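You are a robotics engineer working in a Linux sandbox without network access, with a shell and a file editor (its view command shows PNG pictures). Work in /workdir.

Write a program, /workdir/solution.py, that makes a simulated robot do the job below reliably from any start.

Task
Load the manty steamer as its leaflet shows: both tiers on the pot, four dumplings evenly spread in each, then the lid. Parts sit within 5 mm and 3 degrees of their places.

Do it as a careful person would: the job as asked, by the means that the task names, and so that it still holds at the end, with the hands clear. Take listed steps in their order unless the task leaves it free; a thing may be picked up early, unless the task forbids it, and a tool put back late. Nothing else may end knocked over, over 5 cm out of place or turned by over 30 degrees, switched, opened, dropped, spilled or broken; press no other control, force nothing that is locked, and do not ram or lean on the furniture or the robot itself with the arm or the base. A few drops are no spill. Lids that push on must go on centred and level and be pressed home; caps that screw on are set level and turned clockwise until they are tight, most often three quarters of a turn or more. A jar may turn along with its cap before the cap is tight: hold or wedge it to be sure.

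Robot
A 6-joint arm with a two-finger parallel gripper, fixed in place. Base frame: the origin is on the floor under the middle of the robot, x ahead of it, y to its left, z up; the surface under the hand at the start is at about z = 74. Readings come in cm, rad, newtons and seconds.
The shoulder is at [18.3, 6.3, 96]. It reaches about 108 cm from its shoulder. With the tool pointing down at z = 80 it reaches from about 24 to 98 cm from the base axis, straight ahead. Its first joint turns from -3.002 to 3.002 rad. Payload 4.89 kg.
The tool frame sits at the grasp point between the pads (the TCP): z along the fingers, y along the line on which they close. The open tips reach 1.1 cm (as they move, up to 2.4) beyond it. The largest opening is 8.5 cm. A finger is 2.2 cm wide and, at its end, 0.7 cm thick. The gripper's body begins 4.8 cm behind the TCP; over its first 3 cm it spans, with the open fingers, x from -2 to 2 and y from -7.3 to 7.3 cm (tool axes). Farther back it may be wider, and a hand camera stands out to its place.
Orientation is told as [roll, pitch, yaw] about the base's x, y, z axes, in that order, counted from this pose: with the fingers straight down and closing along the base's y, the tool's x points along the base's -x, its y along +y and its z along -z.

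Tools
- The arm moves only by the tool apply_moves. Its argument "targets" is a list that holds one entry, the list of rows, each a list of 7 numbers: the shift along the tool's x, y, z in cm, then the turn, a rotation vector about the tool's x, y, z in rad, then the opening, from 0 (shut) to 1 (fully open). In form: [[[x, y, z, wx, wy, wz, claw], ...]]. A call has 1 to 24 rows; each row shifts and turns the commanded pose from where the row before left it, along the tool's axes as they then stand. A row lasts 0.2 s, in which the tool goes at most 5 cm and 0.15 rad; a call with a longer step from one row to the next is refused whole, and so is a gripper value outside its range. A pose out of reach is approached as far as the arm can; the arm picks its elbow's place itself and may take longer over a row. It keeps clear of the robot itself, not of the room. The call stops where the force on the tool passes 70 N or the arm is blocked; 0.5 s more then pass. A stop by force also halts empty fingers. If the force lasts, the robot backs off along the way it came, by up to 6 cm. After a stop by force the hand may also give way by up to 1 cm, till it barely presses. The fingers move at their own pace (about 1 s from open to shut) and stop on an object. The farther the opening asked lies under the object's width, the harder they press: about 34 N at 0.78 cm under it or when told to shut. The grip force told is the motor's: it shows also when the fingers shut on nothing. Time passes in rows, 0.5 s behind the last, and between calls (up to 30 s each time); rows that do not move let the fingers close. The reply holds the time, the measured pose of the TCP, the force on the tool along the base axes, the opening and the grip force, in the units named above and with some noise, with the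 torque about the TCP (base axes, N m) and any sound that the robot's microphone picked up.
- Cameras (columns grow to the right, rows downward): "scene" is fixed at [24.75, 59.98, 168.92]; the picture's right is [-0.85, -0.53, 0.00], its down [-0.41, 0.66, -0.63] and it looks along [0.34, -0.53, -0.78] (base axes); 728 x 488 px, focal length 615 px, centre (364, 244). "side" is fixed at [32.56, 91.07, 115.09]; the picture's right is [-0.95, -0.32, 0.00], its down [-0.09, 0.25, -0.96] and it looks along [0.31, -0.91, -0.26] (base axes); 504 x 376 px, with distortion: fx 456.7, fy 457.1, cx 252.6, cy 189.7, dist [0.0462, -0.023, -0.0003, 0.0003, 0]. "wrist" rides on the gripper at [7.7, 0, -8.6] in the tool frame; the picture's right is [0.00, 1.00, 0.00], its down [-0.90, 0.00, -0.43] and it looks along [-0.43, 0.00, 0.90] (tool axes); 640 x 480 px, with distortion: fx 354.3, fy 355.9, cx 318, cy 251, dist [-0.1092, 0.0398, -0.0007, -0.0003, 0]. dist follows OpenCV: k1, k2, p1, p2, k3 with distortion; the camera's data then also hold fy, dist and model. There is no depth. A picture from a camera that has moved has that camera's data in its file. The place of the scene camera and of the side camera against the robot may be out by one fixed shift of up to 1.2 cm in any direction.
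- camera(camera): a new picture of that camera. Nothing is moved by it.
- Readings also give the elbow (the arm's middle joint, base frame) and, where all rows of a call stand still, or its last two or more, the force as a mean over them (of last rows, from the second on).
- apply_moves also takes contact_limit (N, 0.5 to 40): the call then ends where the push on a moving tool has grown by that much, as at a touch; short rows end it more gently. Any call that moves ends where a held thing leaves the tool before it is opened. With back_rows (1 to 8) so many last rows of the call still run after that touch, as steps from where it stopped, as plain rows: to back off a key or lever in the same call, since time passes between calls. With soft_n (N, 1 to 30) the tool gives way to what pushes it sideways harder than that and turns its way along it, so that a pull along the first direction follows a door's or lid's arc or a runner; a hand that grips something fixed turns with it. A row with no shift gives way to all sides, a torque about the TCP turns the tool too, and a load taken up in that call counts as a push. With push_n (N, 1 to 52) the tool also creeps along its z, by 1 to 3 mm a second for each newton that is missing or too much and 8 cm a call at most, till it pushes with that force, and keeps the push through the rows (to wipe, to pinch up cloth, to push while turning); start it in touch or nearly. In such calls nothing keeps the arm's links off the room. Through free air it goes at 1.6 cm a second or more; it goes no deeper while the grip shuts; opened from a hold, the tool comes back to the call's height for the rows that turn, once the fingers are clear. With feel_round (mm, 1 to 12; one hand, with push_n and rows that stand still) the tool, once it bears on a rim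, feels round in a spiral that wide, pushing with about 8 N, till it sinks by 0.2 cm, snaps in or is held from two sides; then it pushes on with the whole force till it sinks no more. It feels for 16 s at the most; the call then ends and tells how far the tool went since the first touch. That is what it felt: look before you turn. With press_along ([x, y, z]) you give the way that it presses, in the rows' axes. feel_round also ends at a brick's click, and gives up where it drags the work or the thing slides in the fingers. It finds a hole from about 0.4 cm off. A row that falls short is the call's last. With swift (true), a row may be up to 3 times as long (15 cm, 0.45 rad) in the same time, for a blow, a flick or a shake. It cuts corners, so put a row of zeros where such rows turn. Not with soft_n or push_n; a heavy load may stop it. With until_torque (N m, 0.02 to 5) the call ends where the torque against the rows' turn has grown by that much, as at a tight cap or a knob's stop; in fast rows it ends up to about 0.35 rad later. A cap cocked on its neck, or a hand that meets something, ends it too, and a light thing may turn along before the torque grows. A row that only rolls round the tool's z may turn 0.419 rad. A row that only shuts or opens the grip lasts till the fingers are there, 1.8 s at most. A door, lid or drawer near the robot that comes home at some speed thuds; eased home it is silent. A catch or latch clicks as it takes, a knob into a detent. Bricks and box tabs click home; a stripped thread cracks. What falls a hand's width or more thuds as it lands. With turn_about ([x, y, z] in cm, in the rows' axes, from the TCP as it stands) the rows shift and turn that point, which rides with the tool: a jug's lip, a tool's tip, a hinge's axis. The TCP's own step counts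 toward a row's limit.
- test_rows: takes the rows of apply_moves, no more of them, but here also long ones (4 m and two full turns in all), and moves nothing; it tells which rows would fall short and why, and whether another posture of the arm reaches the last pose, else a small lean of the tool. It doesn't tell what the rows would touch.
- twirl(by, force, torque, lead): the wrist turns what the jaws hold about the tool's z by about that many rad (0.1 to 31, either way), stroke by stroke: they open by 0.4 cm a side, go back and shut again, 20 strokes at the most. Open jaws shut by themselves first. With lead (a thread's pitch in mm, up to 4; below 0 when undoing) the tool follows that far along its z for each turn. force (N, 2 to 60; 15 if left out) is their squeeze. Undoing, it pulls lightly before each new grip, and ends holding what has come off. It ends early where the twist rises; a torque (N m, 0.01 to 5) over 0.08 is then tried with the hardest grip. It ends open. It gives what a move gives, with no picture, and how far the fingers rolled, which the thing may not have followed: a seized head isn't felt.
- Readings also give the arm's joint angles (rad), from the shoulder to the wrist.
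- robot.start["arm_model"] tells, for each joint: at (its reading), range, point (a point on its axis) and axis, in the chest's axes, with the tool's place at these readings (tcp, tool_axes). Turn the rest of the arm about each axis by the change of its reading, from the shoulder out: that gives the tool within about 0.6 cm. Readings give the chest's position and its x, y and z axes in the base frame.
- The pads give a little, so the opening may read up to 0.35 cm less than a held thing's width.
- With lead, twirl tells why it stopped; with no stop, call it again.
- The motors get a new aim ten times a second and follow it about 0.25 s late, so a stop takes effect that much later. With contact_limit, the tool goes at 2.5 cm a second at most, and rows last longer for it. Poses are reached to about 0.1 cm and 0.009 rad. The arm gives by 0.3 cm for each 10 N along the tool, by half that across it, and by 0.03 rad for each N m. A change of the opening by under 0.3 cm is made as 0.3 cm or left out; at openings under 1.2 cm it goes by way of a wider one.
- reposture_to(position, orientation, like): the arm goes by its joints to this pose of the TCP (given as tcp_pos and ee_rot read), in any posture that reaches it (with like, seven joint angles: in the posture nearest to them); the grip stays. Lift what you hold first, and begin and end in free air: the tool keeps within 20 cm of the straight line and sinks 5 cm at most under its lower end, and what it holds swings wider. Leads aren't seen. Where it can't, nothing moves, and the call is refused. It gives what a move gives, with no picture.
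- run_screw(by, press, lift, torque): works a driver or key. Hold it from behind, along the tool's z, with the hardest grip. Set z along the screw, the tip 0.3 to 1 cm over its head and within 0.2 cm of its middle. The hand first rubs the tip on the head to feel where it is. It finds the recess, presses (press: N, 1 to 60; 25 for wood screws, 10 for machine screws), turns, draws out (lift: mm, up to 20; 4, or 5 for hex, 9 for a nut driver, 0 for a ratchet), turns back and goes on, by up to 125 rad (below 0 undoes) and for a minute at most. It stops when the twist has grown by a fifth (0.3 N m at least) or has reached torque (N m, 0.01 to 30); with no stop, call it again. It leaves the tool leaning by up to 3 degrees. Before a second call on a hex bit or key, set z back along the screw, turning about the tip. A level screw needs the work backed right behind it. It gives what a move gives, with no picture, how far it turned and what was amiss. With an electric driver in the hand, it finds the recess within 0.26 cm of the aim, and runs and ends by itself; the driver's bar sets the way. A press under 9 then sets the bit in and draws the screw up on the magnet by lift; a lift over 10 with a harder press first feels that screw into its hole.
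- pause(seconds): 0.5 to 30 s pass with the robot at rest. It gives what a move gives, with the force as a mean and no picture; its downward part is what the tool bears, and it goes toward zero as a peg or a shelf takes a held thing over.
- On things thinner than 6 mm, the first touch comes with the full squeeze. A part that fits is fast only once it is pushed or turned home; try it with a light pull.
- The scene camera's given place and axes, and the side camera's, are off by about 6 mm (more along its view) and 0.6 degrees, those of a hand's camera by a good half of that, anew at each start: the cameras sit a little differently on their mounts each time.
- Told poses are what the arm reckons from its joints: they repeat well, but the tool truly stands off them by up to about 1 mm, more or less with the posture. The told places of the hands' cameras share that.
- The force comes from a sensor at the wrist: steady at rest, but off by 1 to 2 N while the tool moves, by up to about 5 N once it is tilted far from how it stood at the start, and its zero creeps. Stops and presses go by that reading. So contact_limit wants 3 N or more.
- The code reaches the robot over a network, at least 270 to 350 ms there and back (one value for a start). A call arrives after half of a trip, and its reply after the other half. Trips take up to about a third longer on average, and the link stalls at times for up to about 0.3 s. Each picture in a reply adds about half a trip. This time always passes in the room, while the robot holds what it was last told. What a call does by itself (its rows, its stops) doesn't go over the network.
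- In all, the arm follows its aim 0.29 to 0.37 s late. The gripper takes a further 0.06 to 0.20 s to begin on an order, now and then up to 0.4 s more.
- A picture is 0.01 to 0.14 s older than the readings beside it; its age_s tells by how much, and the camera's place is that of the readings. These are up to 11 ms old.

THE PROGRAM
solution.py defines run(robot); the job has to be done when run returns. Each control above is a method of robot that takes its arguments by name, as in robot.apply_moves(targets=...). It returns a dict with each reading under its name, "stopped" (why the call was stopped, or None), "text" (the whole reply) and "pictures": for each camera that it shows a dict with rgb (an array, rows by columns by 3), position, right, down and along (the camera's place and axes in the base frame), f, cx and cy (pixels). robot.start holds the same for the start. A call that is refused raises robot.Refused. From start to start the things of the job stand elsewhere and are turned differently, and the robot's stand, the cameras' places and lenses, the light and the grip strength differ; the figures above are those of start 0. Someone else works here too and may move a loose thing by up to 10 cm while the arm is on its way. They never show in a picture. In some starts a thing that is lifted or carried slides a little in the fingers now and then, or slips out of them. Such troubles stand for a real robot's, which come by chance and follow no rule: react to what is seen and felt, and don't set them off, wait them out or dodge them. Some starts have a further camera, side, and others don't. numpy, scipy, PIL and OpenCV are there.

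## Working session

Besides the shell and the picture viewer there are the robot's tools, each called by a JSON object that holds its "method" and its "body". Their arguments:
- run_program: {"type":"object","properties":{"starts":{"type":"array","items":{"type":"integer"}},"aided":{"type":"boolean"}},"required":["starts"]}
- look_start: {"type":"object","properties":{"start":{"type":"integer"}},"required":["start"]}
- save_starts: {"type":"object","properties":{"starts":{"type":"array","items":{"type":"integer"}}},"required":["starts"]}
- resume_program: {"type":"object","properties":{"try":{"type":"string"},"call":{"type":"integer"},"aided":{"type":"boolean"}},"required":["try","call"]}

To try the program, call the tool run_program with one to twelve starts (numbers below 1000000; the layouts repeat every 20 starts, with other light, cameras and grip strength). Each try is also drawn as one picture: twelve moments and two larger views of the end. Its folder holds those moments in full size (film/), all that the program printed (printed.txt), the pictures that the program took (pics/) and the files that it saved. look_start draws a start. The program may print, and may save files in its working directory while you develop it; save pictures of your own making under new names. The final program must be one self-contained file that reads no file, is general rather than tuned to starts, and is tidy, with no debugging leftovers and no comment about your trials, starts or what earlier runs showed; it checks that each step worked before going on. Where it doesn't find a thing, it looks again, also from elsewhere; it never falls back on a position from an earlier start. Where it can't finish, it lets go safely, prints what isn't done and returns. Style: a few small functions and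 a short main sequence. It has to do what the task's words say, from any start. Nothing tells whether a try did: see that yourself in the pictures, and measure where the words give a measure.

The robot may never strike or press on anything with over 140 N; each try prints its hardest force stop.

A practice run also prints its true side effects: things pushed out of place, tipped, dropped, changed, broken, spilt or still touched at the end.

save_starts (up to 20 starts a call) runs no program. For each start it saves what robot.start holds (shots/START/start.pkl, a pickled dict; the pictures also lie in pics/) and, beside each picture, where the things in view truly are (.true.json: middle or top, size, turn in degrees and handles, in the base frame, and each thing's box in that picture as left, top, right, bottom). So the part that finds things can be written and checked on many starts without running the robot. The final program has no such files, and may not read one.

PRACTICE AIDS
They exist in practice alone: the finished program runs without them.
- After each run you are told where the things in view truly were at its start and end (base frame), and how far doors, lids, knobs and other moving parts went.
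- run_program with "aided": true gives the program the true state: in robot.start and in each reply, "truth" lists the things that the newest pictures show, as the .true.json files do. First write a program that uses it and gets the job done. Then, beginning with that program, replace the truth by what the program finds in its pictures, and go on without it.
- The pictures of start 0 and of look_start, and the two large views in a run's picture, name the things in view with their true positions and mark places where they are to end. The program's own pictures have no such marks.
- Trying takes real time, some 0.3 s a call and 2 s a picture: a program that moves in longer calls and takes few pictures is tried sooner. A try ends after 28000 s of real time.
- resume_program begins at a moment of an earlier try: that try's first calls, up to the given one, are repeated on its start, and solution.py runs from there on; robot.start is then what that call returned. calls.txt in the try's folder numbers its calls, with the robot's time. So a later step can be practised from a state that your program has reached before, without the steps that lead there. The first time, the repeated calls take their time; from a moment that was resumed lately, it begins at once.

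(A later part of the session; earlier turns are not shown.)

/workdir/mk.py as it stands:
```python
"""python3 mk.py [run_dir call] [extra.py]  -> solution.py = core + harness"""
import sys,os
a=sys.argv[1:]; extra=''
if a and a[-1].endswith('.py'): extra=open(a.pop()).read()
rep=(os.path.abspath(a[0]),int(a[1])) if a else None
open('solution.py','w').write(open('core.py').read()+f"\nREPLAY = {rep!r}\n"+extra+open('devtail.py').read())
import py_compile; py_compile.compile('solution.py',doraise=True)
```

```bash
cd /workdir && for s in 48 49 50 51 52 53; do echo == $s; grep -B1 -E "# (Setback)" runs/022_start$s/log.txt | cut -c1-200;  grep -E "# (rest|cover|straighten)" runs/022_start$s/log.txt | cut -c5-80 | tr '\n' ';' | sed 's/  */ /g'; echo; done
```

```text
== 48
 rest False NONE; rest True [ 0.26 0.04 0.01 -0.01]; rest True [ 0.14 0.06 -0.03 0. ]; cover [ 0.24 0.13 -0.11 0.03 0.13] [ 0.13 -0.11 0.13]; rest False NONE; rest True [ 0.1 -0.01 0.05 0.09]; rest True [ 0.22 -0.02 0.03 0.06]; cover [ 0.32 -0.14 -0. -0.02 -0.11] [-0.02 -0.13 0.03]; rest False [ 0.57 -0.07 -0. 1.02]; rest True [ 0.23 -0. -0. 0.01]; rest True [0.29 0.01 0.02 0.05]; cover [ 0.26 0.03 -0.05 0.17 -7.11] [ 0.03 -0.15 -7.01];
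== 49
 rest False NONE; rest True [ 0.17 0.03 -0.02 0.02]; rest True [ 0.34 0.05 -0. 0.1 ]; cover [ 0.17 0. 0.08 0.02 -0.08] [ 0. 0.08 -0.08]; rest False NONE; rest True [ 0.25 0.04 -0.02 0.02]; rest True [ 0.19 0.03 -0.04 0.02]; cover [ 0.06 -0.03 -0.08 0.04 0.02] [-0.03 -0.01 -0.02]; rest False [ 0.18 -0.01 -0.03 1.07]; rest True [ 0.38 0.05 -0.1 0.02]; rest True [ 0.41 0.02 -0.11 0.04]; cover [ 1.55 0.01 -0.13 0.19 -86.97] [ -0.02 -0.15 -86.95];
== 50
   # refit [ 0.    0.   -0.04] [0.97 0.04] 0.00
   # Setback: the dumpling is no longer where it was.
--
308 fill>put_dumpling>bring n=21 t=518.5 p=[58.33, -15.97, 96.53] r=[   0.   -20.3 -109.6] gap=1.47 F=[-0.1, -0.3, -0.8] M=[0.01, -0.01, -0.05] STOP: row 11: the held thing left the tool; t
   # Setback: it has slipped out of the fingers.
--
323 fill>pick_dumpling>pick>take n=4 t=550.0 p=[54.69, -11.58, 82.3] r=[-0.1 -0.5 20.2] gap=6.05 F=[0.0, 0.1, 0.6] M=[0.01, 0.02, -0.03] STOP: row 2: the force on the tool changed by
   # Setback: the fingers were stopped on the way to the dumpling.
 rest False NONE; rest True [ 0.19 0.07 0.05 -0. ]; rest True [ 0.11 0.05 -0. 0.02]; cover [ 0.19 -0.01 -0. 0.01 -0.17] [-0.01 -0. -0.17]; rest False NONE; rest True [ 0.11 0.13 -0. -0.02]; rest True [ 0.11 0.07 -0.02 -0.01]; cover [ 0.05 0.04 0.02 -0.01 0.16] [ 0.02 -0. -0.04]; rest False [0.76 0.02 0.1 1. ]; rest True [0.18 0.06 0.06 0.02]; rest True [0.11 0.04 0.03 0.02]; cover [ 0.38 -0.02 0.06 0.09 1.6 ] [0.03 0.06 1.55];
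== 51
 rest False NONE; rest True [ 0.27 0.12 -0.09 -0.02]; rest True [ 0.22 0.09 -0.06 0.07]; cover [ 0.31 0.04 -0.06 -0.01 0.24] [ 0.04 -0.06 0.24]; rest False [0.57 0.03 0.04 1.04]; rest True [0.06 0.12 0.01 0.02]; rest True [ 0.24 -0.05 -0.03 -0.01]; cover [ 0.35 0.02 -0.05 -0.01 -0.11] [ 0.05 -0.12 0.15]; rest False [ 0.74 -0.07 -0.01 0.96]; rest True [ 0.18 -0.01 -0.01 -0. ]; rest True [ 0.22 0.07 -0.05 0. ]; cover [ 1.92 0.13 -0.04 0.24 -88.65] [ 0.2 -0.16 -88.5 ];
== 52
 rest False [ 2.07 0.01 -0.18 1.08]; rest True [ 0.25 0.04 -0.13 0.03]; rest True [ 0.47 0.01 -0.19 0.06]; cover [ 0.3 -0.02 -0.14 -0.03 0.21] [-0.02 -0.14 0.21]; rest False [ 0.44 0.04 -0.07 1.03]; rest True [ 0.01 0.09 -0.03 -0.01]; rest True [ 0.11 0.01 -0.06 -0.02]; cover [ 0.25 0.04 -0.07 -0.04 -0.1 ] [-0.01 -0.21 0.13]; rest False [2.32 0.04 0.06 0.99]; rest True [ 0.12 -0.07 -0.02 0.01]; rest True [ 0.02 0.04 -0.1 0.01]; cover [ 0.82 0.07 -0.06 0.12 -87.67] [ 0.07 -0.29 -87.57];
== 53
140 fill>put_dumpling>bring n=16 t=244.6 p=[52.06, -40.68, 83.1] r=[ -0.1  -0.1 -75. ] gap=1.2 F=[0.0, -0.8, -0.4] M=[0.06, 0.0, 0.0] STOP: row 5: the held thing left the tool; th
   # Setback: it has slipped out of the fingers.
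--
282 fill>put_dumpling>bring n=24 t=511.0 p=[49.55, -24.05, 87.95] r=[ -0.1 -18.6  26.7] gap=1.56 F=[0.0, 0.0, -0.2] M=[-0.01, 0.0, -0.03] STOP: row 14: the held thing left the tool; t
   # Setback: it has slipped out of the fingers.
--
354 fetch_cover>move_cover>move_cover>put_cover n=16 t=621.8 p=[66.41, -39.08, 96.23] r=[ -0.5   0.6 -60.2] gap=0.0 F=[-0.2, -0.1, -0.1] M=[0.02, -0.03, 0.0] STOP: row 5: the held thing left the tool;
   # Setback: it has slipped out of the fingers.
 rest False [ 1.62 -0.07 0.1 1. ]; rest True [ 0.21 -0.03 0.01 -0.01]; rest True [ 0.36 -0.02 -0. -0.02]; cover [ 0.11 -0.1 -0.11 -0.01 -0.03] [-0.1 -0.11 -0.03]; rest False NONE; rest True [ 0.21 0.08 0.04 -0.05]; rest True [ 0.23 0.03 -0.09 0.04]; cover [ 0.08 0.02 -0.02 -0.01 0.06] [-0.09 -0.12 0.04]; rest False [ 0.23 0.01 -0.02 0.99]; rest True [ 0.28 -0.01 -0.06 0.03]; rest True [ 0.19 -0.05 -0.03 0.02]; cover [ 0.46 -0.09 0.03 0.13 -2.51] [-0.14 -0.13 -2.5 ];
```

```bash
cd /workdir && python3 mk.py
```

```text
(no output)
```

{"method": "run_program", "body": {"starts": [54,55,56,57,58,59,60,61,62,63,64,65]}}

```text
start 54: the program ran to its end; ended at 464 s after 241 calls; force stops 0; side effects: none; picture: runs/023_start54/film.png
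truly, at the start (base frame, cm): steamer pot middle [50.7, -14.0, 78.2], turned -91.0 degrees; steamer tier middle [35.2, 14.0, 76.8], turned -88.0 degrees; frozen dumpling middle [40.6, -30.6, 76.9], turned -172.0 degrees; frozen dumpling middle [39.6, -39.8, 76.9], turned 137.0 degrees; frozen dumpling middle [39.6, -47.2, 76.9], turned -176.0 degrees; frozen dumpling middle [41.0, -60.2, 76.3], turned 43.0 degrees; steamer tier middle [58.2, 14.2, 76.8], turned -94.0 degrees; frozen dumpling middle [28.4, -26.9, 76.2], turned 25.0 degrees; frozen dumpling middle [31.8, -39.8, 76.9], turned -35.0 degrees; frozen dumpling middle [28.3, -47.1, 76.9], turned 71.0 degrees; frozen dumpling middle [30.6, -57.9, 76.9], turned 149.0 degrees; steamer lid middle [60.1, -43.6, 76.9], turned -50.0 degrees; bun box leaflet middle [86.4, -31.0, 88.3], turned -90.0 degrees; dumpling board middle [35.7, -43.5, 74.6], turned -90.0 degrees; steamer leaflet middle [80.2, 13.4, 88.3], turned -95.0 degrees
truly, at the end (base frame, cm): steamer pot middle [50.7, -14.0, 78.2], turned -91.0 degrees; steamer tier middle [50.9, -13.8, 88.9], turned -91.0 degrees; frozen dumpling middle [47.7, -10.5, 83.6], turned -172.0 degrees; frozen dumpling middle [54.2, -10.6, 83.6], turned -133.0 degrees; frozen dumpling middle [47.4, -16.9, 83.6], turned -66.0 degrees; frozen dumpling middle [54.4, -10.5, 88.2], turned 175.0 degrees; steamer tier middle [50.8, -13.8, 84.3], turned -91.0 degrees; frozen dumpling middle [47.5, -16.9, 88.2], turned 163.0 degrees; frozen dumpling middle [54.0, -17.3, 83.6], turned -25.0 degrees; frozen dumpling middle [47.7, -10.5, 88.2], turned 111.0 degrees; frozen dumpling middle [54.1, -17.4, 88.2], turned 178.0 degrees; steamer lid middle [50.9, -13.8, 93.6],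 turned -22.0 degrees
[80] Setback: the dumpling is no longer where it was.

start 55: the program ran to its end; ended at 1228 s after 862 calls; force stops 0; side effects: none; picture: runs/023_start55/film.png
truly, at the start (base frame, cm): steamer pot middle [52.9, -24.3, 78.2], turned -91.0 degrees; steamer tier middle [41.9, 3.0, 76.8], turned -81.0 degrees; frozen dumpling middle [46.3, -41.5, 76.9], turned 139.0 degrees; frozen dumpling middle [44.6, -49.8, 76.9], turned 137.0 degrees; frozen dumpling middle [44.6, -57.2, 76.9], turned -176.0 degrees; frozen dumpling middle [48.0, -64.4, 76.9], turned -36.0 degrees; steamer tier middle [69.1, 3.7, 76.8], turned -85.0 degrees; frozen dumpling middle [37.3, -38.6, 76.9], turned -39.0 degrees; frozen dumpling middle [36.8, -49.8, 76.9], turned -35.0 degrees; frozen dumpling middle [36.8, -57.2, 76.9], turned 12.0 degrees; frozen dumpling middle [32.9, -69.7, 76.3], turned 143.0 degrees; steamer lid middle [65.3, -50.2, 76.9], turned 17.0 degrees; checked towel middle [46.9, 27.2, 76.0], its own corners [[43.9, 34.1, 74.1], [56.3, 29.2, 74.1], [58.5, 19.7, 74.1], [36.6, 25.2, 74.2]], 22% lying open
truly, at the end (base frame, cm): steamer pot middle [52.9, -24.3, 78.2], turned -91.0 degrees; steamer tier middle [53.1, -24.3, 84.3], turned -91.0 degrees; frozen dumpling middle [56.2, -27.7, 83.6], turned 68.0 degrees; frozen dumpling middle [49.7, -27.5, 83.6], turned -133.0 degrees; frozen dumpling middle [56.4, -21.1, 83.6], turned -86.0 degrees; frozen dumpling middle [56.4, -21.0, 88.2], turned 79.0 degrees; steamer tier middle [53.0, -24.2, 88.9], turned -91.0 degrees; frozen dumpling middle [49.6, -27.4, 88.2], turned 61.0 degrees; frozen dumpling middle [49.9, -21.0, 83.6], turned -15.0 degrees;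 frozen dumpling middle [56.3, -27.7, 88.2], turned 32.0 degrees; frozen dumpling middle [32.9, -69.7, 76.3], turned 143.0 degrees; steamer lid middle [65.3, -50.2, 76.9], turned 17.0 degrees; kefir jar lid middle [52.0, -83.2, 74.7], turned 90.0 degrees; kefir jar lid middle [60.2, -83.2, 74.7], turned 90.0 degrees; kefir jar lid middle [52.0, -91.0, 74.7], turned 90.0 degrees; kefir jar lid middle [60.2, -91.0, 74.7], turned 90.0 degrees
[207] Setback: what looked like a dumpling is none.
[246] Setback: the fingers have missed the dumpling.
[304] Setback: what looked like a dumpling is none.
[369] Setback: what looked like a dumpling is none.
[448] Setback: what looked like a dumpling is none.
[516] Setback: what looked like a dumpling is none.
[584] Setback: what looked like a dumpling is none.
[638] Setback: what looked like a dumpling is none.
[692] Setback: what looked like a dumpling is none.
[746] Setback: what looked like a dumpling is none.
[800] Setback: what looked like a dumpling is none.
[860] Setback: what looked like a dumpling is none.
[862] Not done: 2 of 2 tiers are on, the top one with 3 of 4 dumplings, and the lid is not.

start 56: the program ran to its end; ended at 447 s after 238 calls; force stops 0; side effects: none; picture: runs/023_start56/film.png
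truly, at the start (base frame, cm): steamer pot middle [56.8, -20.0, 78.2], turned -90.0 degrees; steamer tier middle [47.2, 7.5, 76.8], turned -89.0 degrees; frozen dumpling middle [53.6, -36.4, 76.9], turned 178.0 degrees; frozen dumpling middle [50.5, -43.6, 76.9], turned 2.0 degrees; frozen dumpling middle [51.9, -56.5, 76.9], turned 1.0 degrees; frozen dumpling middle [52.2, -62.9, 76.9], turned 100.0 degrees; steamer tier middle [69.8, 8.2, 76.8], turned -91.0 degrees; frozen dumpling middle [36.6, -33.4, 76.3], turned 160.0 degrees; frozen dumpling middle [41.8, -44.8, 76.9], turned -35.0 degrees; frozen dumpling middle [41.8, -52.2, 76.9], turned 12.0 degrees; frozen dumpling middle [36.1, -61.8, 76.3], turned -121.0 degrees; steamer lid middle [68.9, -44.6, 76.9], turned -94.0 degrees; dumpling board middle [45.7, -48.5, 74.6], turned -90.0 degrees
truly, at the end (base frame, cm): steamer pot middle [56.8, -20.0, 78.2], turned -90.0 degrees; steamer tier middle [56.6, -20.0, 84.3], turned -89.0 degrees; frozen dumpling middle [53.2, -16.7, 83.6], turned -122.0 degrees; frozen dumpling middle [60.0, -23.3, 83.6], turned 23.0 degrees; frozen dumpling middle [60.0, -23.3, 88.2], turned 22.0 degrees; frozen dumpling middle [53.3, -23.3, 88.2], turned -141.0 degrees; steamer tier middle [56.5, -20.0, 88.9], turned -89.0 degrees; frozen dumpling middle [59.7, -16.7, 88.2], turned 57.0 degrees; frozen dumpling middle [53.4, -23.3, 83.6], turned 75.0 degrees; frozen dumpling middle [59.9, -16.6, 83.6], turned 121.0 degrees; frozen dumpling middle [53.4, -16.8, 88.2], turned 173.0 degrees; steamer lid middle [56.6, -19.8, 93.6], turned -63.0 degrees
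truly, parts that move: pink bun box left front ear turns from 90 (shut) to 0 (open) degrees: -0 at the start, -0 to -0 on the way, -0 at the end; pink bun box right front ear turns from 90 (shut) to 0 (open) degrees: -0 at the start, -0 to -0 on the way, -0 at the end; pink bun box right wall top turns from 90 (shut) to 0 (open) degrees: 0 at the start, 0 to 0 on the way, 0 at the end; pink bun box right inner wall turns from 90 (shut) to 0 (open) degrees: 0 at the start, 0 to 0 on the way, 0 at the end; light switch rocker turns from -7 (shut) to 7 (open) degrees: 7 at the start, 7 to 7 on the way, 7 at the end; pink bun box left inner wall turns from 90 (shut) to 0 (open) degrees: 0 at the start, 0 to 0 on the way, 0 at the end; pink bun box left wall top turns from 90 (shut) to 0 (open) degrees: 0 at the start, 0 to 0 on the way, 0 at the end

start 57: the program ran to its end; ended at 453 s after 251 calls; force stops 0; side effects: none; picture: runs/023_start57/film.png
truly, at the start (base frame, cm): steamer pot middle [63.0, -29.4, 78.2], turned -91.0 degrees; steamer tier middle [47.2, -2.3, 76.8], turned -88.0 degrees; frozen dumpling middle [48.9, -47.0, 76.9], turned 91.0 degrees; frozen dumpling middle [49.1, -54.4, 76.9], turned 138.0 degrees; frozen dumpling middle [49.7, -62.8, 76.9], turned -91.0 degrees; frozen dumpling middle [51.2, -71.6, 76.9], turned -176.0 degrees; steamer tier middle [68.0, -2.5, 76.8], turned -90.0 degrees; frozen dumpling middle [41.1, -47.2, 76.9], turned -81.0 degrees; frozen dumpling middle [41.3, -54.6, 76.9], turned -34.0 degrees; frozen dumpling middle [41.4, -62.0, 76.9], turned 13.0 degrees; frozen dumpling middle [41.6, -69.4, 76.9], turned 60.0 degrees; steamer lid middle [71.2, -58.6, 76.9], turned -118.0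 degrees; dumpling board middle [45.2, -58.2, 74.6], turned -89.0 degrees
truly, at the end (base frame, cm): steamer pot middle [63.0, -29.4, 78.2], turned -91.0 degrees; steamer tier middle [63.1, -29.3, 88.9], turned -90.0 degrees; frozen dumpling middle [66.2, -32.8, 83.6], turned 102.0 degrees; frozen dumpling middle [59.8, -32.7, 83.6], turned 69.0 degrees; frozen dumpling middle [66.4, -26.3, 83.6], turned 20.0 degrees; frozen dumpling middle [59.8, -26.1, 83.6], turned -145.0 degrees; steamer tier middle [63.1, -29.4, 84.3], turned -91.0 degrees; frozen dumpling middle [66.3, -32.8, 88.2], turned -61.0 degrees; frozen dumpling middle [59.8, -26.2, 88.2], turned -3.0 degrees; frozen dumpling middle [66.4, -26.3, 88.2], turned 123.0 degrees; frozen dumpling middle [59.8, -32.7, 88.2], turned -1.0 degrees; steamer lid middle [63.2, -29.4, 93.6], turned -89.0 degrees
truly, parts that move: light switch rocker turns from -7 (shut) to 7 (open) degrees: 7 at the start, 7 to 7 on the way, 7 at the end; pink bun box left outer wall turns from 90 (shut) to 0 (open) degrees: 0 at the start, 0 to 0 on the way, 0 at the end; pink bun box left front ear turns from 90 (shut) to 0 (open) degrees: -0 at the start, -0 to -0 on the way, -0 at the end

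start 58: the program ran to its end; ended at 473 s after 245 calls; force stops 0; side effects: none; picture: runs/023_start58/film.png
truly, at the start (base frame, cm): steamer pot middle [58.3, -8.3, 78.2], turned -92.0 degrees; steamer tier middle [45.1, 18.1, 76.8], turned -90.0 degrees; frozen dumpling middle [52.6, -26.3, 76.9], turned 150.0 degrees; frozen dumpling middle [43.2, -35.1, 76.9], turned 125.0 degrees; frozen dumpling middle [49.6, -42.2, 76.9], turned -176.0 degrees; frozen dumpling middle [44.8, -52.3, 76.9], turned -98.0 degrees; steamer tier middle [69.2, 19.8, 76.8], turned -95.0 degrees; frozen dumpling middle [38.7, -21.7, 76.2], turned -128.0 degrees; frozen dumpling middle [40.3, -43.3, 76.9], turned -167.0 degrees; frozen dumpling middle [52.7, -49.4, 76.9], turned -107.0 degrees; frozen dumpling middle [35.9, -52.7, 76.2], turned 105.0 degrees; steamer lid middle [71.0, -37.3, 76.9], turned -137.0 degrees; dumpling board middle [45.7, -38.5, 74.6], turned -90.0 degrees
truly, at the end (base frame, cm): steamer pot middle [58.3, -8.3, 78.2], turned -92.0 degrees; steamer tier middle [58.4, -8.3, 84.3], turned -92.0 degrees; frozen dumpling middle [55.0, -11.5, 83.6], turned 160.0 degrees; frozen dumpling middle [55.2, -4.9, 83.6], turned 135.0 degrees; frozen dumpling middle [61.9, -5.1, 83.6], turned -76.0 degrees; frozen dumpling middle [61.7, -11.7, 88.2], turned -78.0 degrees; steamer tier middle [58.5, -8.2, 88.9], turned -92.0 degrees; frozen dumpling middle [55.4, -4.9, 88.2], turned -95.0 degrees; frozen dumpling middle [55.1, -11.4, 88.2], turned -66.0 degrees; frozen dumpling middle [61.6, -11.7, 83.6], turned -126.0 degrees; frozen dumpling middle [61.8, -5.1, 88.2], turned -34.0 degrees; steamer lid middle [58.6, -8.3, 93.6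], turned -139.0 degrees
truly, parts that move: pink bun box right front ear turns from 90 (shut) to 0 (open) degrees: -0 at the start, -0 to -0 on the way, -0 at the end; pink bun box right wall top turns from 90 (shut) to 0 (open) degrees: 0 at the start, 0 to 0 on the way, 0 at the end; pink bun box front wall turns from 90 (shut) to 0 (open) degrees: 0 at the start, 0 to 0 on the way, 0 at the end

start 59: the program ran to its end; ended at 425 s after 227 calls; force stops 0; side effects: none; picture: runs/023_start59/film.png
truly, at the start (base frame, cm): steamer pot middle [66.6, -25.8, 78.2], turned 100.0 degrees; steamer tier middle [47.0, 2.5, 76.8], turned -90.0 degrees; frozen dumpling middle [49.6, -38.8, 76.9], turned -133.0 degrees; frozen dumpling middle [48.0, -49.3, 76.9], turned -16.0 degrees; frozen dumpling middle [49.6, -57.2, 76.9], turned -176.0 degrees; frozen dumpling middle [52.3, -68.2, 76.9], turned -19.0 degrees; steamer tier middle [68.0, 2.5, 76.8], turned -90.0 degrees; frozen dumpling middle [36.3, -42.4, 76.3], turned -71.0 degrees; frozen dumpling middle [38.4, -50.9, 76.9], turned 64.0 degrees; frozen dumpling middle [40.4, -59.4, 76.9], turned -77.0 degrees; frozen dumpling middle [36.5, -68.4, 76.3], turned -101.0 degrees; steamer lid middle [67.9, -54.6, 76.9], turned -168.0 degrees; checked towel middle [51.9, 27.2, 76.0], its own corners [[48.9, 34.1, 74.1], [61.3, 29.2, 74.1], [63.5, 19.7, 74.1], [41.6, 25.2, 74.2]], 22% lying open; steamer leaflet middle [88.3, 7.2, 88.3], turned -85.0 degrees
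truly, at the end (base frame, cm): steamer pot middle [66.6, -25.8, 78.2], turned 100.0 degrees; steamer tier middle [66.7, -25.9, 88.9], turned -81.0 degrees; frozen dumpling middle [70.4, -28.6, 83.6], turned -114.0 degrees; frozen dumpling middle [63.9, -29.6, 83.6], turned -86.0 degrees; frozen dumpling middle [62.9, -23.1, 83.6], turned -145.0 degrees; frozen dumpling middle [69.4, -22.1, 88.2], turned 101.0 degrees; steamer tier middle [66.7, -25.9, 84.3], turned -81.0 degrees; frozen dumpling middle [69.4, -22.1, 83.6], turned 161.0 degrees; frozen dumpling middle [70.4, -28.7, 88.2], turned 94.0 degrees; frozen dumpling middle [63.9, -29.7, 88.2], turned -137.0 degrees; frozen dumpling middle [62.9, -23.2, 88.2], turned 5.0 degrees; steamer lid middle [66.7, -26.0, 93.6], turned -159.0 degrees; bun box leaflet middle [96.4, -41.0, 88.3], turned -90.0 degrees
truly, parts that move: pink bun box left inner wall turns from 90 (shut) to 0 (open) degrees: 0 at the start, 0 to 0 on the way, 0 at the end; pink bun box left outer wall turns from 90 (shut) to 0 (open) degrees: 0 at the start, 0 to 0 on the way, 0 at the end; pink bun box right front ear turns from 90 (shut) to 0 (open) degrees: -0 at the start, -0 to -0 on the way, -0 at the end; pink bun box right outer wall turns from 90 (shut) to 0 (open) degrees: 0 at the start, 0 to 0 on the way, 0 at the end; pink bun box right inner wall turns from 90 (shut) to 0 (open) degrees: 0 at the start, 0 to 0 on the way, 0 at the end; pink bun box left front ear turns from 90 (shut) to 0 (open) degrees: -0 at the start, -0 to -0 on the way, -0 at the end

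start 60: the program ran to its end; ended at 497 s after 255 calls; force stops 0; side effects: none; picture: runs/023_start60/film.png
truly, at the start (base frame, cm): steamer pot middle [52.6, -13.4, 78.2], turned -88.0 degrees; steamer tier middle [42.0, 12.5, 76.8], turned -90.0 degrees; frozen dumpling middle [46.0, -31.0, 76.9], turned -87.0 degrees; frozen dumpling middle [47.4, -39.5, 76.9], turned 44.0 degrees; frozen dumpling middle [44.6, -47.2, 76.9], turned -176.0 degrees; frozen dumpling middle [47.1, -57.6, 76.9], turned -157.0 degrees; steamer tier middle [63.0, 12.5, 76.8], turned -90.0 degrees; frozen dumpling middle [37.7, -27.1, 76.3], turned 52.0 degrees; frozen dumpling middle [31.3, -39.3, 76.3], turned 96.0 degrees; frozen dumpling middle [36.8, -47.2, 76.9], turned 12.0 degrees; frozen dumpling middle [33.4, -54.6, 76.9], turned 36.0 degrees; steamer lid middle [63.7, -36.8, 76.9], turned -88.0 degrees; dumpling board middle [40.7, -43.5, 74.6], turned -90.0 degrees; kefir jar lid middle [52.0, -73.2, 74.7], turned 90.0 degrees
truly, at the end (base frame, cm): steamer pot middle [52.6, -13.4, 78.2], turned -88.0 degrees; steamer tier middle [52.5, -13.4, 84.3], turned -88.0 degrees; frozen dumpling middle [56.0, -16.6, 83.6], turned -86.0 degrees; frozen dumpling middle [49.3, -16.8, 83.6], turned 160.0 degrees; frozen dumpling middle [55.7, -9.8, 83.6], turned -85.0 degrees; frozen dumpling middle [56.0, -16.6, 88.2], turned -127.0 degrees; steamer tier middle [52.6, -13.5, 88.9], turned -88.0 degrees; frozen dumpling middle [55.5, -10.0, 88.2], turned 2.0 degrees; frozen dumpling middle [49.1, -10.4, 88.2], turned 64.0 degrees; frozen dumpling middle [49.2, -10.3, 83.6], turned 41.0 degrees; frozen dumpling middle [49.5, -16.8, 88.2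], turned 165.0 degrees; steamer lid middle [52.5, -13.6, 93.6], turned -56.0 degrees
truly, parts that move: pink bun box left inner wall turns from 90 (shut) to 0 (open) degrees: 0 at the start, 0 to 0 on the way, 0 at the end; pink bun box left wall top turns from 90 (shut) to 0 (open) degrees: 0 at the start, 0 to 0 on the way, 0 at the end; pink bun box front wall turns from 90 (shut) to 0 (open) degrees: 0 at the start, 0 to 0 on the way, 0 at the end
[40] Setback: the tier is no longer where it was.
[89] Setback: it has slipped out of the fingers.

start 61: the program ran to its end; ended at 445 s after 228 calls; force stops 0; side effects: none; picture: runs/023_start61/film.png
truly, at the start (base frame, cm): steamer pot middle [55.5, -24.8, 78.2], turned -87.0 degrees; steamer tier middle [35.8, 7.6, 76.8], turned -92.0 degrees; frozen dumpling middle [38.9, -34.4, 76.9], turned -133.0 degrees; frozen dumpling middle [39.9, -43.8, 76.9], turned 96.0 degrees; frozen dumpling middle [39.6, -52.2, 76.9], turned -176.0 degrees; frozen dumpling middle [40.6, -65.3, 76.2], turned -143.0 degrees; steamer tier middle [56.8, 9.4, 76.8], turned -93.0 degrees; frozen dumpling middle [29.5, -35.2, 76.9], turned 14.0 degrees; frozen dumpling middle [31.5, -43.1, 76.9], turned 139.0 degrees; frozen dumpling middle [31.8, -52.2, 76.9], turned 12.0 degrees; frozen dumpling middle [26.0, -62.8, 76.2], turned 29.0 degrees; steamer lid middle [57.8, -51.1, 76.9], turned 159.0 degrees; dumpling board middle [35.7, -48.5, 74.6], turned -90.0 degrees
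truly, at the end (base frame, cm): steamer pot middle [55.5, -24.8, 78.2], turned -87.0 degrees; steamer tier middle [55.7, -24.6, 88.9], turned -87.0 degrees; frozen dumpling middle [59.1, -27.9, 83.6], turned -113.0 degrees; frozen dumpling middle [52.5, -28.1, 83.6], turned 26.0 degrees; frozen dumpling middle [58.8, -21.4, 83.6], turned -85.0 degrees; frozen dumpling middle [59.2, -27.9, 88.2], turned -89.0 degrees; steamer tier middle [55.6, -24.7, 84.3], turned -87.0 degrees; frozen dumpling middle [58.8, -21.3, 88.2], turned -46.0 degrees; frozen dumpling middle [52.3, -21.5, 88.2], turned 169.0 degrees; frozen dumpling middle [52.3, -21.6, 83.6], turned 53.0 degrees; frozen dumpling middle [52.4, -28.4, 88.2], turned 68.0 degrees; steamer lid middle [55.6, -24.6, 93.6], turned -168.0 degrees; bun box leaflet middle [86.4, -36.0, 88.3], turned -90.0 degrees
truly, parts that move: light switch rocker turns from -7 (shut) to 7 (open) degrees: 7 at the start, 7 to 7 on the way, 7 at the end; pink bun box left front ear turns from 90 (shut) to 0 (open) degrees: -0 at the start, -0 to -0 on the way, -0 at the end; pink bun box right front ear turns from 90 (shut) to 0 (open) degrees: -0 at the start, -0 to -0 on the way, -0 at the end; pink bun box front wall turns from 90 (shut) to 0 (open) degrees: 0 at the start, 0 to 0 on the way, 0 at the end

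start 62: the program ran to its end; ended at 451 s after 247 calls; force stops 0; side effects: none; picture: runs/023_start62/film.png
truly, at the start (base frame, cm): steamer pot middle [70.5, -19.1, 78.2], turned 8.0 degrees; steamer tier middle [51.2, 8.0, 76.8], turned -87.0 degrees; frozen dumpling middle [56.0, -35.4, 76.9], turned -72.0 degrees; frozen dumpling middle [57.1, -44.8, 76.9], turned 44.0 degrees; frozen dumpling middle [54.6, -52.2, 76.9], turned -176.0 degrees; frozen dumpling middle [56.0, -62.5, 76.9], turned 39.0 degrees; steamer tier middle [75.9, 2.6, 76.8], turned -178.0 degrees; frozen dumpling middle [46.8, -37.4, 76.9], turned -82.0 degrees; frozen dumpling middle [46.8, -44.8, 76.9], turned -35.0 degrees; frozen dumpling middle [46.8, -52.2, 76.9], turned 12.0 degrees; frozen dumpling middle [41.0, -64.3, 75.7], turned -76.0 degrees; steamer lid middle [74.5, -44.1, 76.9], turned 160.0 degrees; dumpling board middle [50.7, -48.5, 74.6], turned -90.0 degrees
truly, at the end (base frame, cm): steamer pot middle [70.5, -19.1, 78.2], turned 8.0 degrees; steamer tier middle [70.5, -19.0, 88.9], turned -173.0 degrees; frozen dumpling middle [73.3, -15.4, 83.6], turned 34.0 degrees; frozen dumpling middle [74.1, -21.9, 83.6], turned 74.0 degrees; frozen dumpling middle [66.8, -16.2, 83.6], turned -175.0 degrees; frozen dumpling middle [66.8, -16.2, 88.2], turned 68.0 degrees; steamer tier middle [70.5, -19.0, 84.3], turned -173.0 degrees; frozen dumpling middle [67.5, -22.7, 83.6], turned -151.0 degrees; frozen dumpling middle [73.4, -15.5, 88.2], turned 75.0 degrees; frozen dumpling middle [74.2, -22.0, 88.2], turned 41.0 degrees; frozen dumpling middle [67.6, -22.8, 88.2], turned -110.0 degrees; steamer lid middle [70.5, -19.0, 93.6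], turned -163.0 degrees
truly, parts that move: light switch rocker turns from -7 (shut) to 7 (open) degrees: 7 at the start, 7 to 7 on the way, 7 at the end

start 63: the program ran to its end; ended at 422 s after 236 calls; force stops 0; side effects: none; picture: runs/023_start63/film.png
truly, at the start (base frame, cm): steamer pot middle [69.6, -15.8, 78.2], turned -89.0 degrees; steamer tier middle [51.8, 11.3, 76.8], turned -95.0 degrees; frozen dumpling middle [54.6, -32.4, 76.9], turned 90.0 degrees; frozen dumpling middle [54.6, -39.8, 76.9], turned 137.0 degrees; frozen dumpling middle [54.6, -47.2, 76.9], turned -176.0 degrees; frozen dumpling middle [60.4, -59.2, 75.7], turned -74.0 degrees; steamer tier middle [75.2, 13.3, 76.8], turned -95.0 degrees; frozen dumpling middle [41.4, -32.2, 76.3], turned 102.0 degrees; frozen dumpling middle [46.8, -39.8, 76.9], turned -35.0 degrees; frozen dumpling middle [46.8, -47.2, 76.9], turned 12.0 degrees; frozen dumpling middle [44.1, -58.1, 76.9], turned -35.0 degrees; steamer lid middle [74.3, -43.7, 76.9], turned -97.0 degrees; dumpling board middle [50.7, -43.5, 74.6], turned -90.0 degrees
truly, at the end (base frame, cm): steamer pot middle [69.6, -15.8, 78.2], turned -89.0 degrees; steamer tier middle [69.7, -16.0, 88.9], turned -89.0 degrees; frozen dumpling middle [73.2, -19.1, 83.6], turned 100.0 degrees; frozen dumpling middle [66.6, -19.2, 83.6], turned -122.0 degrees; frozen dumpling middle [73.1, -19.0, 88.2], turned -176.0 degrees; frozen dumpling middle [72.9, -12.6, 88.2], turned -144.0 degrees; steamer tier middle [69.8, -15.9, 84.3], turned -88.0 degrees; frozen dumpling middle [72.9, -12.5, 83.6], turned -24.0 degrees; frozen dumpling middle [66.3, -12.7, 83.6], turned -15.0 degrees; frozen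 dumpling middle [66.6, -19.3, 88.2], turned 123.0 degrees; frozen dumpling middle [66.3, -12.7, 88.2], turned -5.0 degrees; steamer lid middle [69.7, -15.9, 93.6], turned -65.0 degrees
truly, parts that move: light switch rocker turns from -7 (shut) to 7 (open) degrees: 7 at the start, 7 to 7 on the way, 7 at the end; pink bun box left inner wall turns from 90 (shut) to 0 (open) degrees: 0 at the start, 0 to 0 on the way, 0 at the end; pink bun box left outer wall turns from 90 (shut) to 0 (open) degrees: 0 at the start, 0 to 0 on the way, 0 at the end; pink bun box right front ear turns from 90 (shut) to 0 (open) degrees: -0 at the start, -0 to -0 on the way, -0 at the end

start 64: the program ran to its end; ended at 426 s after 236 calls; force stops 0; side effects: none; picture: runs/023_start64/film.png
truly, at the start (base frame, cm): steamer pot middle [53.6, -29.0, 78.2], turned -84.0 degrees; steamer tier middle [42.0, -2.5, 76.8], turned -90.0 degrees; frozen dumpling middle [44.6, -47.4, 76.9], turned 90.0 degrees; frozen dumpling middle [44.6, -54.8, 76.9], turned 137.0 degrees; frozen dumpling middle [45.0, -64.0, 76.9], turned -75.0 degrees; frozen dumpling middle [47.7, -72.6, 76.9], turned 50.0 degrees; steamer tier middle [65.8, -1.7, 76.8], turned -8.0 degrees; frozen dumpling middle [32.0, -42.5, 76.2], turned 1.0 degrees; frozen dumpling middle [33.0, -52.3, 76.9], turned 90.0 degrees; frozen dumpling middle [36.8, -62.2, 76.9], turned 12.0 degrees; frozen dumpling middle [35.6, -71.7, 76.9], turned -132.0 degrees; steamer lid middle [65.4, -56.5, 76.9], turned -23.0 degrees
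truly, at the end (base frame, cm): steamer pot middle [53.6, -29.0, 78.2], turned -84.0 degrees; steamer tier middle [53.7, -29.0, 84.3], turned -84.0 degrees; frozen dumpling middle [57.3, -32.0, 83.6], turned 111.0 degrees; frozen dumpling middle [56.6, -25.4, 83.6], turned -103.0 degrees; frozen dumpling middle [57.2, -32.0, 88.2], turned -55.0 degrees; frozen dumpling middle [56.6, -25.4, 88.2], turned 170.0 degrees; steamer tier middle [53.7, -29.0, 88.9], turned -84.0 degrees; frozen dumpling middle [50.7, -32.5, 83.6], turned 98.0 degrees; frozen dumpling middle [50.0, -26.1, 83.6], turned 121.0 degrees; frozen dumpling middle [50.7, -32.7, 88.2], turned -38.0 degrees; frozen dumpling middle [50.1, -26.1, 88.2], turned -91.0 degrees; steamer lid middle [53.6, -28.9, 93.6], turned -17.0 degrees
truly, parts that move: light switch rocker turns from -7 (shut) to 7 (open) degrees: 7 at the start, 7 to 7 on the way, 7 at the end
[30] Setback: the tier is no longer where it was.

start 65: the program ran to its end; ended at 567 s after 308 calls; force stops 0; side effects: none; picture: runs/023_start65/film.png
truly, at the start (base frame, cm): steamer pot middle [68.3, -14.5, 78.2], turned -90.0 degrees; steamer tier middle [56.7, 11.7, 76.8], turned -87.0 degrees; frozen dumpling middle [54.9, -31.3, 76.9], turned 154.0 degrees; frozen dumpling middle [59.2, -39.8, 76.9], turned 139.0 degrees; frozen dumpling middle [59.5, -47.2, 76.9], turned -174.0 degrees; frozen dumpling middle [58.0, -60.4, 76.2], turned 105.0 degrees; steamer tier middle [79.6, 13.8, 76.8], turned -90.0 degrees; frozen dumpling middle [47.8, -31.9, 76.9], turned 167.0 degrees; frozen dumpling middle [48.6, -41.2, 76.9], turned -149.0 degrees; frozen dumpling middle [50.7, -50.1, 76.9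], turned -163.0 degrees; frozen dumpling middle [48.2, -60.1, 76.3], turned 21.0 degrees; steamer lid middle [78.9, -46.3, 76.9], turned -70.0 degrees
truly, at the end (base frame, cm): steamer pot middle [68.3, -14.5, 78.2], turned -90.0 degrees; steamer tier middle [68.2, -14.5, 84.3], turned -91.0 degrees; frozen dumpling middle [71.5, -17.9, 83.6], turned 164.0 degrees; frozen dumpling middle [64.9, -17.8, 83.6], turned -130.0 degrees; frozen dumpling middle [71.5, -11.3, 83.6], turned -73.0 degrees; frozen dumpling middle [65.1, -11.3, 83.6], turned 146.0 degrees; steamer tier middle [68.4, -14.5, 88.9], turned -91.0 degrees; frozen dumpling middle [65.1, -11.2, 88.2], turned 166.0 degrees; frozen dumpling middle [71.7, -17.8, 88.2], turned -139.0 degrees; frozen dumpling middle [65.1, -17.7, 88.2], turned -65.0 degrees; frozen dumpling middle [71.7, -11.2, 88.2], turned 176.0 degrees; steamer lid middle [68.4, -14.5, 93.6], turned -39.0 degrees
truly, parts that move: pink bun box left front ear turns from 90 (shut) to 0 (open) degrees: -0 at the start, -0 to -0 on the way, -0 at the end; pink bun box right front ear turns from 90 (shut) to 0 (open) degrees: -0 at the start, -0 to -0 on the way, -0 at the end; light switch rocker turns from -7 (shut) to 7 (open) degrees: 7 at the start, 7 to 7 on the way, 7 at the end
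[184] Setback: there is no spot to put the dumpling down.
[220] Setback: the dumpling is no longer where it was.
[265] Setback: it has slipped out of the fingers.
```

```bash
cd /workdir && grep -nE "#" runs/023_start55/log.txt | cut -c1-170 | sed -n 1,80p; sed -n 185,275p runs/023_start55/log.txt | grep -v reaches | cut -c1-150
```

```text
36:   # in hand [-0.01  0.   -0.01] [ 0.14  0.18 -0.01]
41:   # rest True [ 0.23  0.07 -0.05  0.  ]
46:   # cover [ 0.21  0.17 -0.04  0.    0.03] [ 0.17 -0.04  0.03]
56:   # refit [ 0.01 -0.03 -0.17] [0.88 0.61] 0.00
72:   # refit [-0.02 -0.02  0.03] [0.94 0.87] 0.00
88:   # refit [-0.02 -0.01  0.07] [0.96 0.83] 0.00
107:   # refit [-0.01 -0.01 -0.01] [0.96 0.81] 0.00
118:   # fill 0.13/3 0.03/1 0.09/0 0.01/1
129:   # in hand [ 0.09 -0.05 -0.02] [-0.12 -0.18  0.21]
134:   # rest True [0.18 0.05 0.07 0.02]
139:   # cover [ 0.23 -0.13  0.16 -0.01  0.01] [0.04 0.11 0.08]
147:   # refit [-0.03  0.    0.08] [0.94 0.76] 0.00
220:   # size_up [  4.12  -0.03   0.07   1.    51.75 -90.77  76.27   0.61   0.62   0.59   0.55]
221:   # Setback: what looked like a dumpling is none.
238:   # refit [-0.04 -0.02 -0.09] [0.82 0.91] 0.00
259:   # refit [ 0.   -0.03 -0.15] [0.88 0.57] 0.00
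263:   # Setback: the fingers have missed the dumpling.
322:   # size_up [  4.72  -0.04   0.07   1.    51.74 -90.77  76.25   0.6    0.61   0.57   0.55]
323:   # Setback: what looked like a dumpling is none.
389:   # size_up [  2.95  -0.02   0.05   1.    51.76 -90.79  76.23   0.59   0.61   0.61   0.53]
390:   # Setback: what looked like a dumpling is none.
410:   # refit [-0.02 -0.02  0.06] [0.94 0.7 ] 0.00
471:   # size_up [  4.18  -0.03   0.07   1.    51.75 -90.77  76.25   0.59   0.64   0.58   0.55]
472:   # Setback: what looked like a dumpling is none.
541:   # size_up [  3.32  -0.03   0.05   1.    51.74 -90.78  76.25   0.61   0.62   0.6    0.53]
542:   # Setback: what looked like a dumpling is none.
611:   # size_up [  4.26  -0.04   0.07   1.    51.73 -90.78  76.26   0.6    0.62   0.59   0.55]
612:   # Setback: what looked like a dumpling is none.
667:   # size_up [  4.4   -0.03   0.07   1.    51.73 -90.8   76.2    0.61   0.61   0.57   0.55]
668:   # Setback: what looked like a dumpling is none.
723:   # size_up [  3.67  -0.03   0.06   1.    51.76 -90.77  76.25   0.6    0.63   0.59   0.54]
724:   # Setback: what looked like a dumpling is none.
779:   # size_up [  4.62  -0.04   0.07   1.    51.74 -90.78  76.26   0.6    0.62   0.59   0.56]
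780:   # Setback: what looked like a dumpling is none.
835:   # size_up [  3.53  -0.03   0.06   1.    51.77 -90.78  76.24   0.59   0.62   0.58   0.56]
836:   # Setback: what looked like a dumpling is none.
897:   # size_up [  3.39  -0.03   0.05   1.    51.74 -90.8   76.23   0.59   0.62   0.59   0.54]
898:   # Setback: what looked like a dumpling is none.
901:   # Not done: 2 of 2 tiers are on, the top one with 3 of 4 dumplings, and the lid is not.
180 fill>locate>look_at n=4 t=333.1 p=[45.14, -78.93, 96.04] r=[  0.3  -0.1 -60.2] gap=8.53 F=[0.3, -0.1, -0.5] M=[0.01, 0.02, 0.0]
181 fill>locate>look_at>look
189 fill>pick_dumpling>size_up>look_at n=16 t=340.6 p=[39.89, -82.44, 96.0] r=[-0.2  0.1 42.6] gap=8.53 F=[-0.1, -0.3, -0.3] M=[0.04, -0.05, 0.0]
190 fill>pick_dumpling>size_up>look_at>look
196 fill>pick_dumpling>size_up>look_at n=18 t=347.5 p=[46.38, -77.36, 96.06] r=[ -0.2   0.1 -77.4] gap=8.53 F=[0.4, -0.4, -0.7] M=[0.04, 0.03, 0.0]
197 fill>pick_dumpling>size_up>look_at>look
206 fill>pick_dumpling>size_up>look_at n=19 t=355.6 p=[48.78, -77.31, 96.03] r=[  0.    0.  162.2] gap=8.53 F=[0.1, 0.1, -0.4] M=[-0.01, -0.02, 0.0]
207 fill>pick_dumpling>size_up>look_at>look
   # size_up [  4.12  -0.03   0.07   1.    51.75 -90.77  76.27   0.61   0.62   0.59   0.55]
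   # Setback: what looked like a dumpling is none.
208 withdraw n=3 t=357.8 p=[48.75, -77.18, 98.89] r=[  0.2   0.1 162.2] gap=8.53 F=[-0.3, 0.1, -0.5] M=[-0.02, -0.06, -0.01] OUT OF REACH
210 locate>look_at n=24 t=364.0 p=[54.56, -24.71, 109.97] r=[  0.   -0.1 -24.5] gap=8.53 F=[0.2, -0.1, -0.3] M=[0.0, 0.0, 0.0]
211 locate>look_at n=1 t=365.3 p=[54.55, -24.73, 109.96] r=[  0.   -0.1 -24.6] gap=8.53 F=[0.2, 0.0, -0.5] M=[-0.01, -0.01, 0.0]
212 locate>look_at>look
213 fill>locate>survey n=12 t=369.9 p=[47.99, 12.05, 118.06] r=[0.  0.1 0. ] gap=8.53 F=[-0.2, -0.2, -0.3] M=[0.02, -0.05, 0.01]
214 fill>locate>survey>look
215 fill>locate>survey n=10 t=373.5 p=[48.07, -18.03, 118.04] r=[ 0.   0.1 -0.1] gap=8.53 F=[0.1, 0.0, -0.9] M=[0.0, 0.0, 0.02]
216 fill>locate>survey>look
217 fill>locate>survey n=10 t=377.0 p=[48.05, -47.96, 118.06] r=[ 0.   0.1 -0.1] gap=8.53 F=[0.3, 0.0, -0.1] M=[-0.01, 0.03, 0.0]
218 fill>locate>survey>look
219 fill>locate>look_at n=9 t=382.9 p=[41.14, -42.33, 96.02] r=[  0.    0.1 -45.5] gap=8.53 F=[0.1, -0.1, -0.2] M=[0.01, 0.01, 0.02]
220 fill>locate>look_at>look
222 fill>pick_dumpling>pick n=7 t=387.2 p=[37.38, -38.57, 84.33] r=[  0.1   0.1 -59.8] gap=5.98 F=[-0.5, -0.1, -0.2] M=[0.01, -0.1, 0.03]
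223 fill>pick_dumpling>pick>look
   # refit [-0.04 -0.02 -0.09] [0.82 0.91] 0.00
224 fill>pick_dumpling>pick>take n=4 t=391.4 p=[37.39, -38.59, 77.84] r=[  0.1   0.1 -60.3] gap=5.98 F=[0.0, 0.1, -0.2] M=[-0.02, -0.02, 0.02]
225 fill>pick_dumpling>pick>take>grip n=1 t=393.7 p=[37.39, -38.58, 77.86] r=[ -0.1  -0.4 -60.3] gap=4.52 F=[0.0, -0.2, -0.3] M=[0.01, -0.02, 0.02]
227 fill>put_dumpling>bring n=24 t=399.9 p=[49.63, -27.47, 94.54] r=[ 0.  -0.2 40.1] gap=4.52 F=[-0.1, 0.2, -0.7] M=[-0.03, -0.03, 0.02]
228 fill>put_dumpling>bring n=1 t=401.1 p=[49.61, -27.46, 94.54] r=[ 0.  -0.2 40. ] gap=4.52 F=[0.2, -0.1, -0.6] M=[0.02, 0.01, 0.03]
229 fill>put_dumpling>lower n=3 t=403.9 p=[49.69, -27.4, 90.03] r=[ 0.  -0.2 40. ] gap=4.52 F=[0.3, -0.2, -0.4] M=[0.02, 0.04, 0.03]
230 fill>put_dumpling>lower n=11 t=406.3 p=[49.67, -27.36, 89.16] r=[-0.1  0.3 40. ] gap=4.52 F=[0.6, -0.7, -0.2] M=[0.09, 0.06, 0.01] STOP: row 8: th
231 fill>put_dumpling>leave>grip n=1 t=408.0 p=[49.66, -27.35, 89.15] r=[-0.1  0.3 40. ] gap=5.98 F=[0.4, -0.4, -0.6] M=[0.06, 0.05, 0.02]
232 fill>put_dumpling>leave n=3 t=409.6 p=[49.69, -27.37, 94.17] r=[ 0.1  0.4 40. ] gap=5.98 F=[0.1, -0.5, -0.5] M=[0.08, 0.01, 0.0]
233 locate>look_at n=12 t=413.0 p=[54.57, -25.02, 110.03] r=[  0.1  -0.2 -24.5] gap=5.98 F=[0.1, 0.2, -0.5] M=[-0.02, 0.0, 0.01]
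234 locate>look_at>look
237 fill>locate>look_at n=14 t=418.6 p=[50.67, -68.22, 95.93] r=[ -0.3   0.3 -53.3] gap=5.98 F=[0.1, 0.2, 0.1] M=[-0.04, 0.01, 0.02]
238 fill>locate>look_at>look
242 fill>pick_dumpling>pick n=8 t=423.4 p=[48.15, -64.35, 84.49] r=[  0.4  -0.1 -70. ] gap=5.98 F=[0.1, -0.4, 0.3] M=[0.05, 0.0, 0.03]
243 fill>pick_dumpling>pick>look
   # refit [ 0.   -0.03 -0.15] [0.88 0.57] 0.00
244 fill>pick_dumpling>pick>take n=4 t=427.6 p=[48.07, -64.31, 77.81] r=[  0.1   0.4 -70. ] gap=5.98 F=[0.9, -0.1, 0.0] M=[0.01, 0.11, 0.02]
245 fill>pick_dumpling>pick>take>grip n=1 t=429.6 p=[48.09, -64.3, 77.8] r=[ -0.4   0.1 -70. ] gap=0.0 F=[0.4, 0.0, 0.1] M=[-0.01, 0.04, 0.01]
246 fill>pick_dumpling>pick>take>grip n=1 t=431.7 p=[48.09, -64.3, 77.8] r=[ -0.4   0.1 -70. ] gap=6.05 F=[0.4, -0.1, 0.0] M=[0.01, 0.05, 0.02]
   # Setback: the fingers have missed the dumpling.
247 withdraw n=7 t=434.1 p=[48.02, -64.36, 104.05] r=[ -0.4   0.1 -70. ] gap=6.05 F=[-0.2, 0.1, -0.4] M=[-0.01, -0.04, 0.01]
249 locate>look_at n=12 t=437.9 p=[54.71, -24.92, 110.07] r=[  0.2  -0.3 -24.8] gap=6.05 F=[0.3, 0.1, -0.3] M=[-0.01, 0.03, 0.01]
250 locate>look_at>look
253 fill>locate>look_at n=14 t=443.6 p=[51.17, -68.28, 95.96] r=[  0.    0.2 -52.8] gap=6.05 F=[-0.3, 0.2, -0.4] M=[-0.04, -0.04, 0.01]
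254 fill>locate>look_at>look
256 fill>locate>survey n=10 t=448.5 p=[35.05, -65.04, 118.13] r=[ 0.2 -0.1 -0.3] gap=8.53 F=[0.4, -0.1, -0.5] M=[0.03, 0.04, 0.01]
257 fill>locate>survey>look
```

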